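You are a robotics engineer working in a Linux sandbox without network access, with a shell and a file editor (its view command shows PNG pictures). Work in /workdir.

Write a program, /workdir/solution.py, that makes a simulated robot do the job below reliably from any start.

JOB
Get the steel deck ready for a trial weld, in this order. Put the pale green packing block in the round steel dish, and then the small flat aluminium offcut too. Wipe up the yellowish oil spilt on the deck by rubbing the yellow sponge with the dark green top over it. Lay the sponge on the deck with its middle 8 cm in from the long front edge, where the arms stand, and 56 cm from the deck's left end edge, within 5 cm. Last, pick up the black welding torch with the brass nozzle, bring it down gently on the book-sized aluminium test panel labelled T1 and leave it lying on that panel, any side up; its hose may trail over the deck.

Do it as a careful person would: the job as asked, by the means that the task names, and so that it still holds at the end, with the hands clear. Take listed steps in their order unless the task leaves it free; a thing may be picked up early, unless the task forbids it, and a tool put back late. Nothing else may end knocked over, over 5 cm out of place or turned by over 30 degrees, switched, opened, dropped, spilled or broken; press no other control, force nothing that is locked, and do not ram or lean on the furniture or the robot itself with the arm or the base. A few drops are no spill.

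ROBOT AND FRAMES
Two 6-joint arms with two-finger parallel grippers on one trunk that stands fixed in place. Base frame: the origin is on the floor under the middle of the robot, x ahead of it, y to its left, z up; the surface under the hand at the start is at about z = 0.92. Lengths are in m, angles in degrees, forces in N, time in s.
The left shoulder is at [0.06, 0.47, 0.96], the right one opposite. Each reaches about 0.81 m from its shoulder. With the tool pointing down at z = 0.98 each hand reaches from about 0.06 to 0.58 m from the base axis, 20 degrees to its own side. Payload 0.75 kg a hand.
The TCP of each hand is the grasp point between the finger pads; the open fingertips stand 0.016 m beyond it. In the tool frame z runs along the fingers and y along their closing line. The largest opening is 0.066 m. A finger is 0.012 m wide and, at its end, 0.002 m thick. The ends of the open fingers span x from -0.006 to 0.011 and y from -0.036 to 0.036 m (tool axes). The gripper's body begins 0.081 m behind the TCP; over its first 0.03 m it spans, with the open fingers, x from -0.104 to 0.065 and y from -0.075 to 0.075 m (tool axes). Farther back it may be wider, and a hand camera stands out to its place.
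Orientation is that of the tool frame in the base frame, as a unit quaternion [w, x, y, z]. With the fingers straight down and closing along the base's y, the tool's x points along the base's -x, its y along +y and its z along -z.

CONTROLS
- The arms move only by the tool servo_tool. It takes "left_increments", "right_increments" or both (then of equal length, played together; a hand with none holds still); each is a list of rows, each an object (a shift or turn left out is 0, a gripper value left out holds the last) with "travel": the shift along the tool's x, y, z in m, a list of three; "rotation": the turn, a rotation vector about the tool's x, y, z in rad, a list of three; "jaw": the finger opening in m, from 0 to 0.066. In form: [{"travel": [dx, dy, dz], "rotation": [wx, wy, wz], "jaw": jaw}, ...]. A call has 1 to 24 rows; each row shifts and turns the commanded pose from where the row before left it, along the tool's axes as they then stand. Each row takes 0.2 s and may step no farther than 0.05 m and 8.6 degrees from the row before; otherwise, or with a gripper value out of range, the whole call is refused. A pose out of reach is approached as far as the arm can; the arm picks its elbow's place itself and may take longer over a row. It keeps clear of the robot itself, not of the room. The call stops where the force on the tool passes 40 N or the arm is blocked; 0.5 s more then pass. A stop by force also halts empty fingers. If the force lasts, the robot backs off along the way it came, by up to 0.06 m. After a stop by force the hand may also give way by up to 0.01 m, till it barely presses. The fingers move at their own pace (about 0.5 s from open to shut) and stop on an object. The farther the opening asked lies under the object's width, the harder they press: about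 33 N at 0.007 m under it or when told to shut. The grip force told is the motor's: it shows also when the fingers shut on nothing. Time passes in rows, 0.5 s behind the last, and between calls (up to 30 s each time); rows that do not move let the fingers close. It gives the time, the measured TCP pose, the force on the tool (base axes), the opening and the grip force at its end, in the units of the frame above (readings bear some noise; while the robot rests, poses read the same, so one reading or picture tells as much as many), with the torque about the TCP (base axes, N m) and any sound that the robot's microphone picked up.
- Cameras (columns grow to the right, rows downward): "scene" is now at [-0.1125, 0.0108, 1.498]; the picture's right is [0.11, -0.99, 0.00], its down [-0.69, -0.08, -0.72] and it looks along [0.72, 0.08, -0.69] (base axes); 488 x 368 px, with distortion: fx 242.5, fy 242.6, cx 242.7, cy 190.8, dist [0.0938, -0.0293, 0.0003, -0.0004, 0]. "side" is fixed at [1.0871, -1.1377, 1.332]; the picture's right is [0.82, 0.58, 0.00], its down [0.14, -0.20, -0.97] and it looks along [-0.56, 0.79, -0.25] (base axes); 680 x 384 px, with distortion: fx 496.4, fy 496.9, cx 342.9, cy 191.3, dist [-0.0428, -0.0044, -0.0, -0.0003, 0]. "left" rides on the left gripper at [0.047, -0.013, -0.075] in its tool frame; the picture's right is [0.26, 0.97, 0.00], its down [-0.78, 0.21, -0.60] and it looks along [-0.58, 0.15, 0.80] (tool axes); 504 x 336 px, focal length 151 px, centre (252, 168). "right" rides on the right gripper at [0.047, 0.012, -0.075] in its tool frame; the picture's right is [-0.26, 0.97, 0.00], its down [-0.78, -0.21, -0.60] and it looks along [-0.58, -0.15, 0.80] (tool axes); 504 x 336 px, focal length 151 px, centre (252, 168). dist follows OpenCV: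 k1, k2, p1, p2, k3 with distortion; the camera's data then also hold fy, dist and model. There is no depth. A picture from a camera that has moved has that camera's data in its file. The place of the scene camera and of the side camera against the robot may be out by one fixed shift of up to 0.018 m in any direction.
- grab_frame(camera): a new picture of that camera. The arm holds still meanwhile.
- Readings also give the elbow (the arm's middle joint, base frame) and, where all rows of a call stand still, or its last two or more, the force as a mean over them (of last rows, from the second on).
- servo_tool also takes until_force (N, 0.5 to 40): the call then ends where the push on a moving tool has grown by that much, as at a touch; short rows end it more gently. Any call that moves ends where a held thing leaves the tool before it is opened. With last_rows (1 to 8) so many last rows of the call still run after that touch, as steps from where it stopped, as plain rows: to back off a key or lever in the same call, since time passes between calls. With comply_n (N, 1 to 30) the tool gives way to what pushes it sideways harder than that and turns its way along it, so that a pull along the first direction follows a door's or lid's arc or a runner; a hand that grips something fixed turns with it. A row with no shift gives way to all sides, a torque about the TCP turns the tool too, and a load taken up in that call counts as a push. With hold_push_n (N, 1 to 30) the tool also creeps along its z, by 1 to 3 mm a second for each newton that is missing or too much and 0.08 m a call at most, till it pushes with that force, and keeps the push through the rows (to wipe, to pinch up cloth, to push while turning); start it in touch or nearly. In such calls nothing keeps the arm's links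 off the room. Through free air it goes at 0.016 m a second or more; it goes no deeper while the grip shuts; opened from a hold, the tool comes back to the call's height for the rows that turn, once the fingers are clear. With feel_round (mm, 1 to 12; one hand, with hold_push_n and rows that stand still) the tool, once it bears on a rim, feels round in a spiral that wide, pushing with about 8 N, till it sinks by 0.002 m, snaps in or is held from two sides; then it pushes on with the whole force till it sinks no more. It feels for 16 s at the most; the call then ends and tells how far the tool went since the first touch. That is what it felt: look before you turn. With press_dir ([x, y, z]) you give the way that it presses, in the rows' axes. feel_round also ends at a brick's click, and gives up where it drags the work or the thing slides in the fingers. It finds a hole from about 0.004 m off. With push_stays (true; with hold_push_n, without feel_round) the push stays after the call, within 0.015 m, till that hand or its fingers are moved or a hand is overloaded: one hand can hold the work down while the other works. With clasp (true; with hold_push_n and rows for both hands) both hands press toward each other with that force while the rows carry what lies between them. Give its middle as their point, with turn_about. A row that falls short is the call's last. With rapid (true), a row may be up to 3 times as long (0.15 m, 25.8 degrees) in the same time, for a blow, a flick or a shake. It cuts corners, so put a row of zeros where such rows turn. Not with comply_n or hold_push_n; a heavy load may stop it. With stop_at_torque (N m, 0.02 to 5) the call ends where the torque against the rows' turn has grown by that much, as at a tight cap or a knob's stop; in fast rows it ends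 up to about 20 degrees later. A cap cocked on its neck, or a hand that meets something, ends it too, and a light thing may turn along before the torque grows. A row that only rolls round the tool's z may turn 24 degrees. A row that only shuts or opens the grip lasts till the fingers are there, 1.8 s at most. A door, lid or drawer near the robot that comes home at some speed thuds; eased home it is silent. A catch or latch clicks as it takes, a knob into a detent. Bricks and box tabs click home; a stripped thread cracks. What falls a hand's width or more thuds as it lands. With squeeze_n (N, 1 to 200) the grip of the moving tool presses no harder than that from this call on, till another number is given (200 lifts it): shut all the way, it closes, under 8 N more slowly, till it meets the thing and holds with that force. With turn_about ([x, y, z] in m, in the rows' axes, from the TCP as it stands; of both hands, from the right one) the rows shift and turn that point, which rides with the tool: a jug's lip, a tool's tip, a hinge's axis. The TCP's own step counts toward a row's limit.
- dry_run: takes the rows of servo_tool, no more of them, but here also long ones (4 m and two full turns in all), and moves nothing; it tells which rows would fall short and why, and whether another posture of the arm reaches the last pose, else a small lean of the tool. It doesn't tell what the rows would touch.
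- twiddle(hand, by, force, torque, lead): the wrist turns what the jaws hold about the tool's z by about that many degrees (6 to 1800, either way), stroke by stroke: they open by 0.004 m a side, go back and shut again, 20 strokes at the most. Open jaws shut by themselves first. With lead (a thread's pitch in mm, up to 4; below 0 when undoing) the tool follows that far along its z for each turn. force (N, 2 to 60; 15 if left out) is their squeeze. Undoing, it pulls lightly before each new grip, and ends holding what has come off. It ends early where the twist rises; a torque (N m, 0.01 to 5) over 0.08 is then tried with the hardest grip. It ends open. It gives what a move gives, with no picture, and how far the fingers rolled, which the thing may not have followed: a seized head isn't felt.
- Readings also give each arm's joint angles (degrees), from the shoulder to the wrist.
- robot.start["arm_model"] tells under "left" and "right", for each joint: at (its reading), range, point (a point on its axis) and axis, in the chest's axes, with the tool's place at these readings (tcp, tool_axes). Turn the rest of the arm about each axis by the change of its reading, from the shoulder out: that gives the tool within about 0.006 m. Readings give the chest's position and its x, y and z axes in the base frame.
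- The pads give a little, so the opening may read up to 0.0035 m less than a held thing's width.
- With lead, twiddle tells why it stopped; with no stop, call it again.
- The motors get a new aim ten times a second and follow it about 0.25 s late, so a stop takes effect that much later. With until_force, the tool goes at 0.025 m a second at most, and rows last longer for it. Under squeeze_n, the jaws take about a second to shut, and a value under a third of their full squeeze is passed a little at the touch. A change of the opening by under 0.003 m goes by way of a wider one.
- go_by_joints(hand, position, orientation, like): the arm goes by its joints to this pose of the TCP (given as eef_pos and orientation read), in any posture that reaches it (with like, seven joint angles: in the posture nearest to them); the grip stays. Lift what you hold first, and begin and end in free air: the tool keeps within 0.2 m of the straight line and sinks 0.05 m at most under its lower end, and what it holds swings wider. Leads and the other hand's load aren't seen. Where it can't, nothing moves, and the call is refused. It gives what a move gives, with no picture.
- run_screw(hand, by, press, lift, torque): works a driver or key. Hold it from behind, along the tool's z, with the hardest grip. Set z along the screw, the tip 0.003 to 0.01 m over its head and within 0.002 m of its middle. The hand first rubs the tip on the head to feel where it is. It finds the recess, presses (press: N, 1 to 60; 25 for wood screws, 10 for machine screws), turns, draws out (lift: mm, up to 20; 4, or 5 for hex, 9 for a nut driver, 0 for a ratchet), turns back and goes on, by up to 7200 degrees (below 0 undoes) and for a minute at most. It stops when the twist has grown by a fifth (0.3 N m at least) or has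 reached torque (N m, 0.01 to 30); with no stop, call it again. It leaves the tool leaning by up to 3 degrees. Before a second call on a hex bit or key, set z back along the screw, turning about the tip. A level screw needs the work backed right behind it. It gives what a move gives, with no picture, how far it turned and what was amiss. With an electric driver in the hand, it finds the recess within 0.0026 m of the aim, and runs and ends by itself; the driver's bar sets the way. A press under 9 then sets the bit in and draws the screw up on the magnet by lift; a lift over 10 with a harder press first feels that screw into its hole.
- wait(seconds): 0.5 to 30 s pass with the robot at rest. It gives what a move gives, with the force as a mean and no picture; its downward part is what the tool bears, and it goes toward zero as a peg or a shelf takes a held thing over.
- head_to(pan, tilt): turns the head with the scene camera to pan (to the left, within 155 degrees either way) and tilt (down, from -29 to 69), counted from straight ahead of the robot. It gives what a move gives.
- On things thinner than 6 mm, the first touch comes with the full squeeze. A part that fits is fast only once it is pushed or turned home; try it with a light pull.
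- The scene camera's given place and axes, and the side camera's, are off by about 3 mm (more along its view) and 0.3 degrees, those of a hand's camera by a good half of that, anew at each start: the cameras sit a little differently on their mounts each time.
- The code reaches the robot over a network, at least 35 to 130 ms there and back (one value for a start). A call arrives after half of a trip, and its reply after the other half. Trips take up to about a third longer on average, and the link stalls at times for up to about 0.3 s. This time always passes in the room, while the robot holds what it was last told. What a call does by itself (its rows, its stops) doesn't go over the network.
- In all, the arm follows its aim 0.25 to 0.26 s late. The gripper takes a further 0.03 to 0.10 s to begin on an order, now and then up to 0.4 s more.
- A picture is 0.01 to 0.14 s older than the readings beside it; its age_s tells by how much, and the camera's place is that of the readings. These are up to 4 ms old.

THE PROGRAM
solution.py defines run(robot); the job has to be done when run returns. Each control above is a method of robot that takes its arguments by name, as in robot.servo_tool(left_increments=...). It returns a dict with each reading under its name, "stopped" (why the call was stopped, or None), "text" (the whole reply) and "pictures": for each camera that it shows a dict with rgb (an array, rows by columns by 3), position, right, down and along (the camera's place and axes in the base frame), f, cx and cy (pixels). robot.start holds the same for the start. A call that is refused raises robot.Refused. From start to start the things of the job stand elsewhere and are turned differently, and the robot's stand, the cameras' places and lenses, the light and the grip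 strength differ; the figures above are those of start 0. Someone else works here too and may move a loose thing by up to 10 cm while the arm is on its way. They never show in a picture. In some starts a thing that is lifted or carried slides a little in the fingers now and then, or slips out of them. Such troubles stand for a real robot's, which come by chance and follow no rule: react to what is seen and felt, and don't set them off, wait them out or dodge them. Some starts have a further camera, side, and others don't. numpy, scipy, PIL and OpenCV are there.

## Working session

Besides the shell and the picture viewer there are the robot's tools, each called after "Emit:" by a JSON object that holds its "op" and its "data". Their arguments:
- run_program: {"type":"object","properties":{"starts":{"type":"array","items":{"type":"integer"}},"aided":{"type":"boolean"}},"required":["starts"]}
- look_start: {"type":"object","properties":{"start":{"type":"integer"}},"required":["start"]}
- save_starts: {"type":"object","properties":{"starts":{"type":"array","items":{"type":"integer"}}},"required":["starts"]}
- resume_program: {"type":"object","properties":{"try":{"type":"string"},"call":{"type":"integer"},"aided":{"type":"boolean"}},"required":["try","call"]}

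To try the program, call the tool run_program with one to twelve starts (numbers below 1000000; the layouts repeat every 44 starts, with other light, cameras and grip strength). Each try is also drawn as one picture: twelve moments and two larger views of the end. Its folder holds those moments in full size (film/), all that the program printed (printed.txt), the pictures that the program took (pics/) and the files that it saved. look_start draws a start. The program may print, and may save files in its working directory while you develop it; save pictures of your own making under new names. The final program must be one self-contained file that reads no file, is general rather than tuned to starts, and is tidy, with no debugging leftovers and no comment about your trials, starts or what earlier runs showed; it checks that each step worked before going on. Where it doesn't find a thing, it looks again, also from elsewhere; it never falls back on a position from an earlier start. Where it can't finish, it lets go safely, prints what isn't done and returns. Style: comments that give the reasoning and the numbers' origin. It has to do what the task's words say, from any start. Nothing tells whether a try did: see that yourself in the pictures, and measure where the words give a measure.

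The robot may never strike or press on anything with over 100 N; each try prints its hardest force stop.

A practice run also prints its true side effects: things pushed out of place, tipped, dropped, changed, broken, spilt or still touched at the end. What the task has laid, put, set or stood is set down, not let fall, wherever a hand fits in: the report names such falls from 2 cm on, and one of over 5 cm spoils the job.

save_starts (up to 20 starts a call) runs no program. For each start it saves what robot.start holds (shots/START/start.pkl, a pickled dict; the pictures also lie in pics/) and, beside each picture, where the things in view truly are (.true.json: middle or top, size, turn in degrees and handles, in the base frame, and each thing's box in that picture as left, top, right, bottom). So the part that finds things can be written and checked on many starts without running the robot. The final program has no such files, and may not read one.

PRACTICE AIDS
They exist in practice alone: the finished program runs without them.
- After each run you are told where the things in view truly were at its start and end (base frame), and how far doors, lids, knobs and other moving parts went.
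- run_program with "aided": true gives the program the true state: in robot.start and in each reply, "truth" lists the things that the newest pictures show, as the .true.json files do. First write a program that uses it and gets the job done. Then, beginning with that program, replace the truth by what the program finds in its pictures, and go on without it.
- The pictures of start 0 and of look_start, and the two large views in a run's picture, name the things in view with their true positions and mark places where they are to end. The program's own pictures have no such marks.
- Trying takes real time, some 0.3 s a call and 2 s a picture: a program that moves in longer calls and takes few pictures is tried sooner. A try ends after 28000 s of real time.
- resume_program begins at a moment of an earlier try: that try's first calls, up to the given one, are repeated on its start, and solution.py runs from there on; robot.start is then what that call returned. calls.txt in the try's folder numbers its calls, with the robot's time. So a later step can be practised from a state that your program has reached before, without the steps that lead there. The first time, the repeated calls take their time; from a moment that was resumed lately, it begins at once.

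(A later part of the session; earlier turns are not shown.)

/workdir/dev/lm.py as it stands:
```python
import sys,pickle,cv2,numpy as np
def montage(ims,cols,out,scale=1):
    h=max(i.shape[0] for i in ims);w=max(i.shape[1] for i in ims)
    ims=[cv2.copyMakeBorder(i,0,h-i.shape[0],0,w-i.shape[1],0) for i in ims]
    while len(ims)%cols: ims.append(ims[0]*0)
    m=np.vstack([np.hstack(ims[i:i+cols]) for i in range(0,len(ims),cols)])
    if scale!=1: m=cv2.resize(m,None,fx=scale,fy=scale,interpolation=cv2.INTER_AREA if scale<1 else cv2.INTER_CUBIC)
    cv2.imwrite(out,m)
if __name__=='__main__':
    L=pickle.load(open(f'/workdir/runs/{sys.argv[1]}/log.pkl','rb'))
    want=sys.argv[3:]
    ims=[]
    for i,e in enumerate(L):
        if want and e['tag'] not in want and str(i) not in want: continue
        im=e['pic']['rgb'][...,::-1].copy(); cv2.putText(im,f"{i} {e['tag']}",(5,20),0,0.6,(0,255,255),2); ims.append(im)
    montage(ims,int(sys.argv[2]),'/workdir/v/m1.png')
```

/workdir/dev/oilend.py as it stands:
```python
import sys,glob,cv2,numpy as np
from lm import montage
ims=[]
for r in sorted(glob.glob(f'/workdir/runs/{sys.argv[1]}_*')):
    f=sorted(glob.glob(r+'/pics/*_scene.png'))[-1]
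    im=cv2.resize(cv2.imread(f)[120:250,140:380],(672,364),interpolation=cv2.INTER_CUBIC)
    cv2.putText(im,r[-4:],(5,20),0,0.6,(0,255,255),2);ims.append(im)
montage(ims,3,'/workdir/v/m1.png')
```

Emit:
{"op": "run_program", "data": {"starts": [2553,2560,2568,2579,2595]}}

```text
start 2553: the program ran to its end; ended at 452 s after 315 calls; force stops 0; side effects: none; picture: runs/049_start2553/film.png
truly, at the start (base frame, m): packing block middle [0.348, -0.242, 0.95], turned 78.0 degrees; steel parts dish middle [0.298, 0.216, 0.941], turned 154.0 degrees; aluminium offcut middle [0.371, -0.134, 0.945], turned 78.0 degrees; sponge middle [0.522, 0.339, 0.936]; steel deck top [0.57, -0.15, 0.92], turned -90.0 degrees; welding torch middle [0.641, -0.292, 0.938], turned -90.0 degrees; aluminium test panel middle [0.341, -0.179, 0.931], turned 78.0 degrees; gas nozzle middle [0.541, -0.201, 0.93], turned -90.0 degrees; pliers middle [0.342, 0.449, 0.928], turned -90.0 degrees; torch trigger middle [0.663, -0.302, 0.939], slid to -0.0 (shut 0.0, open 0.005)
truly, at the end (base frame, m): packing block middle [0.315, 0.231, 0.942], turned 143.0 degrees; steel parts dish middle [0.298, 0.216, 0.941], turned 154.0 degrees; aluminium offcut middle [0.292, 0.196, 0.937], turned 143.0 degrees; sponge middle [0.302, 0.047, 0.936]; steel deck top [0.57, -0.15, 0.92], turned -90.0 degrees; welding torch middle [0.312, -0.248, 0.954], turned -120.0 degrees; aluminium test panel middle [0.333, -0.178, 0.931], turned 79.0 degrees; pliers middle [0.342, 0.449, 0.928], turned -90.0 degrees; torch trigger middle [0.325, -0.268, 0.956], slid to -0.0 (shut 0.0, open 0.005); torch hose middle [0.455, -0.604, 0.94]; gas nozzle middle [0.273, -0.118, 0.952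], turned -120.0 degrees
truly, parts that move: torch trigger slides from 0 (shut) to 5 (open) mm: -0 at the start, -0 to -0 on the way, -0 at the end; spray bottle trigger turns from 0 (shut) to 20 (open) degrees: -0 at the start, -0 to -0 on the way, -0 at the end
All done.

start 2560: the program ran to its end; ended at 574 s after 418 calls; force stops 0; side effects: none; picture: runs/049_start2560/film.png
truly, at the start (base frame, m): packing block middle [0.314, -0.224, 0.95], turned 97.0 degrees; steel parts dish middle [0.297, 0.3, 0.941], turned -84.0 degrees; aluminium offcut middle [0.301, -0.115, 0.945], turned 97.0 degrees; sponge middle [0.532, 0.336, 0.936]; steel deck top [0.57, -0.05, 0.92], turned -90.0 degrees; welding torch middle [0.641, -0.192, 0.938], turned -90.0 degrees; aluminium test panel middle [0.287, -0.167, 0.931], turned 97.0 degrees; gas nozzle middle [0.541, -0.101, 0.93], turned -90.0 degrees; pliers middle [0.342, 0.549, 0.928], turned -90.0 degrees; torch trigger middle [0.663, -0.202, 0.939], slid to -0.0 (shut 0.0, open 0.005)
truly, at the end (base frame, m): packing block middle [0.294, 0.287, 0.942], turned 143.0 degrees; steel parts dish middle [0.297, 0.3, 0.941], turned -84.0 degrees; aluminium offcut middle [0.321, 0.324, 0.937], turned 143.0 degrees; sponge middle [0.289, 0.148, 0.936]; steel deck top [0.57, -0.05, 0.92], turned -90.0 degrees; welding torch middle [0.289, -0.233, 0.951], turned -88.0 degrees; aluminium test panel middle [0.298, -0.162, 0.931], turned 95.0 degrees; pliers middle [0.342, 0.549, 0.928], turned -90.0 degrees; torch trigger middle [0.31, -0.243, 0.954], slid to -0.0 (shut 0.0, open 0.005); torch hose middle [0.562, -0.491, 0.938]; gas nozzle middle [0.188, -0.142, 0.946], turned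 -88.0 degrees; brass earth block middle [0.506, -0.79, 0.958], turned -90.0 degrees; rubber pad middle [0.5, -0.79, 0.923], turned -88.0 degrees; scouring pad middle [0.66, 0.44, 0.925], turned -78.0 degrees
truly, parts that move: torch trigger slides from 0 (shut) to 5 (open) mm: -0 at the start, -0 to -0 on the way, -0 at the end; spray bottle trigger turns from 0 (shut) to 20 (open) degrees: -0 at the start, -0 to -0 on the way, -0 at the end
Trying again: the block has moved
Trying again: the left hand lost its grip
Trying again: the left hand lost its grip
Trying again: the left hand lost its grip
All done.

start 2568: the program ran to its end; ended at 521 s after 371 calls; force stops 0; side effects: none; picture: runs/049_start2568/film.png
truly, at the start (base frame, m): packing block middle [0.428, -0.189, 0.95], turned 77.0 degrees; steel parts dish middle [0.431, 0.262, 0.941], turned -106.0 degrees; aluminium offcut middle [0.453, -0.082, 0.945], turned 77.0 degrees; sponge middle [0.636, 0.214, 0.936]; steel deck top [0.62, -0.1, 0.92], turned -90.0 degrees; welding torch middle [0.691, -0.242, 0.938], turned -90.0 degrees; aluminium test panel middle [0.422, -0.126, 0.931], turned 77.0 degrees; gas nozzle middle [0.591, -0.151, 0.93], turned -90.0 degrees
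truly, at the end (base frame, m): packing block middle [0.433, 0.286, 0.942], turned 158.0 degrees; steel parts dish middle [0.427, 0.269, 0.941], turned -106.0 degrees; aluminium offcut middle [0.42, 0.244, 0.937], turned 157.0 degrees; sponge middle [0.342, 0.082, 0.936]; steel deck top [0.62, -0.1, 0.92], turned -90.0 degrees; welding torch middle [0.402, -0.169, 0.955], turned -125.0 degrees; aluminium test panel middle [0.424, -0.125, 0.931], turned 78.0 degrees; pliers middle [0.392, 0.499, 0.928], turned -90.0 degrees; torch hose middle [0.526, -0.54, 0.94]; torch trigger middle [0.414, -0.19, 0.956], slid to -0.0 (shut 0.0, open 0.005)
truly, parts that move: torch trigger slides from 0 (shut) to 5 (open) mm: -0 at the start, -0 to -0 on the way, -0 at the end; spray bottle trigger turns from 0 (shut) to 20 (open) degrees: -0 at the start, -0 to -0 on the way, -0 at the end
Trying again: the fingers have a poor hold of the block
All done.

start 2579: the program ran to its end; ended at 1594 s after 1679 calls; force stops 0; side effects: sponge on the floor; sponge was dropped, not set down; picture: runs/049_start2579/film.png
truly, at the start (base frame, m): packing block middle [0.296, -0.298, 0.95], turned -76.0 degrees; steel parts dish middle [0.293, 0.068, 0.941], turned -164.0 degrees; aluminium offcut middle [0.323, -0.404, 0.945], turned -76.0 degrees; sponge middle [0.545, -0.017, 0.936]; steel deck top [0.57, -0.3, 0.92], turned -90.0 degrees; welding torch middle [0.641, -0.442, 0.938], turned -90.0 degrees; aluminium test panel middle [0.33, -0.351, 0.931], turned -76.0 degrees; pliers middle [0.342, 0.299, 0.928], turned -90.0 degrees; gas nozzle middle [0.54, -0.352, 0.93], turned -90.0 degrees; scouring pad middle [0.66, 0.19, 0.925], turned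 -78.0 degrees; torch trigger middle [0.662, -0.453, 0.939], slid to -0.0 (shut 0.0, open 0.005)
truly, at the end (base frame, m): packing block middle [0.307, 0.05, 0.942], turned -118.0 degrees; steel parts dish middle [0.292, 0.067, 0.941], turned -163.0 degrees; aluminium offcut middle [0.27, 0.049, 0.937], turned -119.0 degrees; sponge middle [0.41, 0.696, 0.047]; steel deck top [0.57, -0.3, 0.92], turned -90.0 degrees; welding torch middle [0.641, -0.442, 0.938], turned -90.0 degrees; aluminium test panel middle [0.33, -0.351, 0.931], turned -76.0 degrees; pliers middle [0.342, 0.299, 0.928], turned -90.0 degrees; gas nozzle middle [0.54, -0.352, 0.93], turned -90.0 degrees
truly, parts that move: torch trigger slides from 0 (shut) to 5 (open) mm: -0 at the start, -0 to -0 on the way, -0 at the end; spray bottle trigger turns from 0 (shut) to 20 (open) degrees: -0 at the start, -0 to -0 on the way, -0 at the end
Trying again: the right hand lost its grip
Trying again: the right hand lost its grip
Trying again: can't see the sponge
Trying again: can't see the sponge
Trying again: can't see the sponge
Trying again: can't see the sponge
Trying again: can't see the sponge
Trying again: can't see the sponge
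Trying again: can't see the sponge
Trying again: can't see the sponge
Trying again: can't see the sponge
Trying again: can't see the sponge
Trying again: can't see the sponge
Trying again: can't see the sponge
Trying again: can't see the sponge
Trying again: can't see the sponge
Trying again: can't see the sponge
Trying again: can't see the sponge
Trying again: can't see the sponge
Trying again: can't see the sponge
Not done: wipe up the oil and lay the sponge down
Not done: lay the torch on the panel

start 2595: the program ran to its end; ended at 433 s after 316 calls; force stops 0; side effects: none; picture: runs/049_start2595/film.png
truly, at the start (base frame, m): packing block middle [0.274, -0.219, 0.95], turned 1.0 degrees; steel parts dish middle [0.301, 0.119, 0.941], turned -95.0 degrees; aluminium offcut middle [0.384, -0.217, 0.945], turned 1.0 degrees; sponge middle [0.448, 0.173, 0.936]; steel deck top [0.57, -0.25, 0.92], turned -90.0 degrees; welding torch middle [0.641, -0.392, 0.938], turned -90.0 degrees; aluminium test panel middle [0.334, -0.198, 0.931], turned 1.0 degrees; pliers middle [0.342, 0.349, 0.928], turned -90.0 degrees; gas nozzle middle [0.541, -0.301, 0.93], turned -90.0 degrees; scouring pad middle [0.66, 0.24, 0.925], turned -78.0 degrees; torch trigger middle [0.663, -0.402, 0.939], slid to -0.0 (shut 0.0, open 0.005)
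truly, at the end (base frame, m): packing block middle [0.316, 0.105, 0.942], turned 57.0 degrees; steel parts dish middle [0.302, 0.117, 0.941], turned -97.0 degrees; aluminium offcut middle [0.28, 0.13, 0.937], turned 57.0 degrees; sponge middle [0.299, -0.05, 0.936]; steel deck top [0.57, -0.25, 0.92], turned -90.0 degrees; welding torch middle [0.37, -0.237, 0.955], turned -78.0 degrees; aluminium test panel middle [0.335, -0.198, 0.931], turned 0.0 degrees; pliers middle [0.342, 0.349, 0.928], turned -90.0 degrees; torch trigger middle [0.393, -0.243, 0.957], slid to -0.0 (shut 0.0, open 0.005); gas nozzle middle [0.254, -0.167, 0.954], turned -79.0 degrees
truly, parts that move: torch trigger slides from 0 (shut) to 5 (open) mm: -0 at the start, -0 to -0 on the way, -0 at the end; spray bottle trigger turns from 0 (shut) to 20 (open) degrees: -0 at the start, -0 to -0 on the way, -0 at the end
Trying again: a finger has caught the sponge's edge
All done.
```

```bash
cd /workdir/dev; python3 oilend.py 049
```

```text
(no output)
```

View /workdir/v/m1.png

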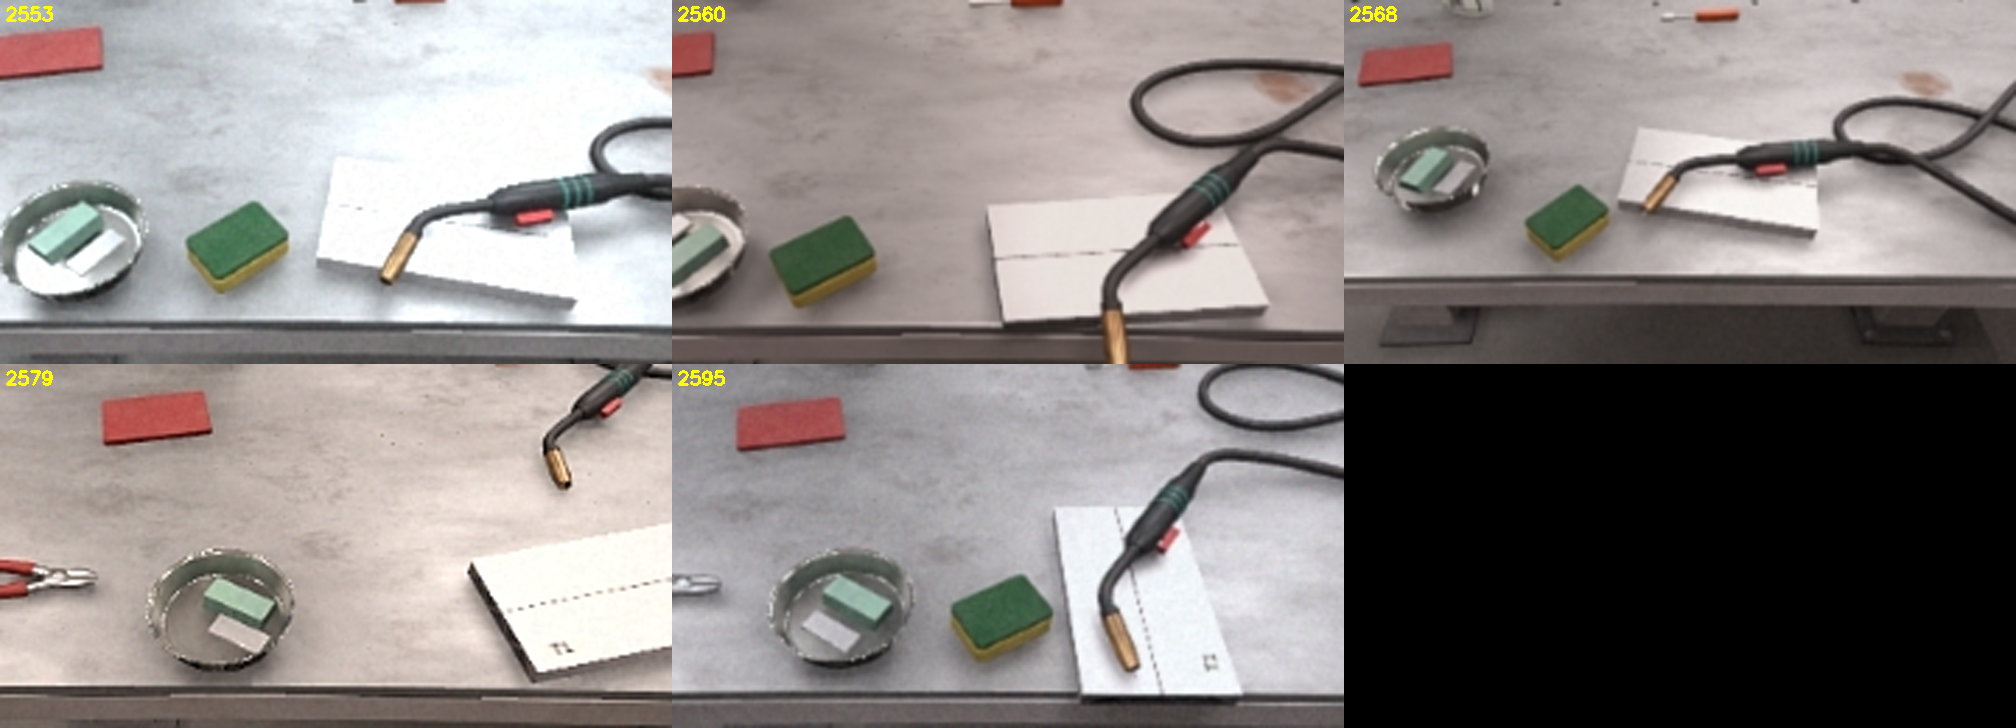

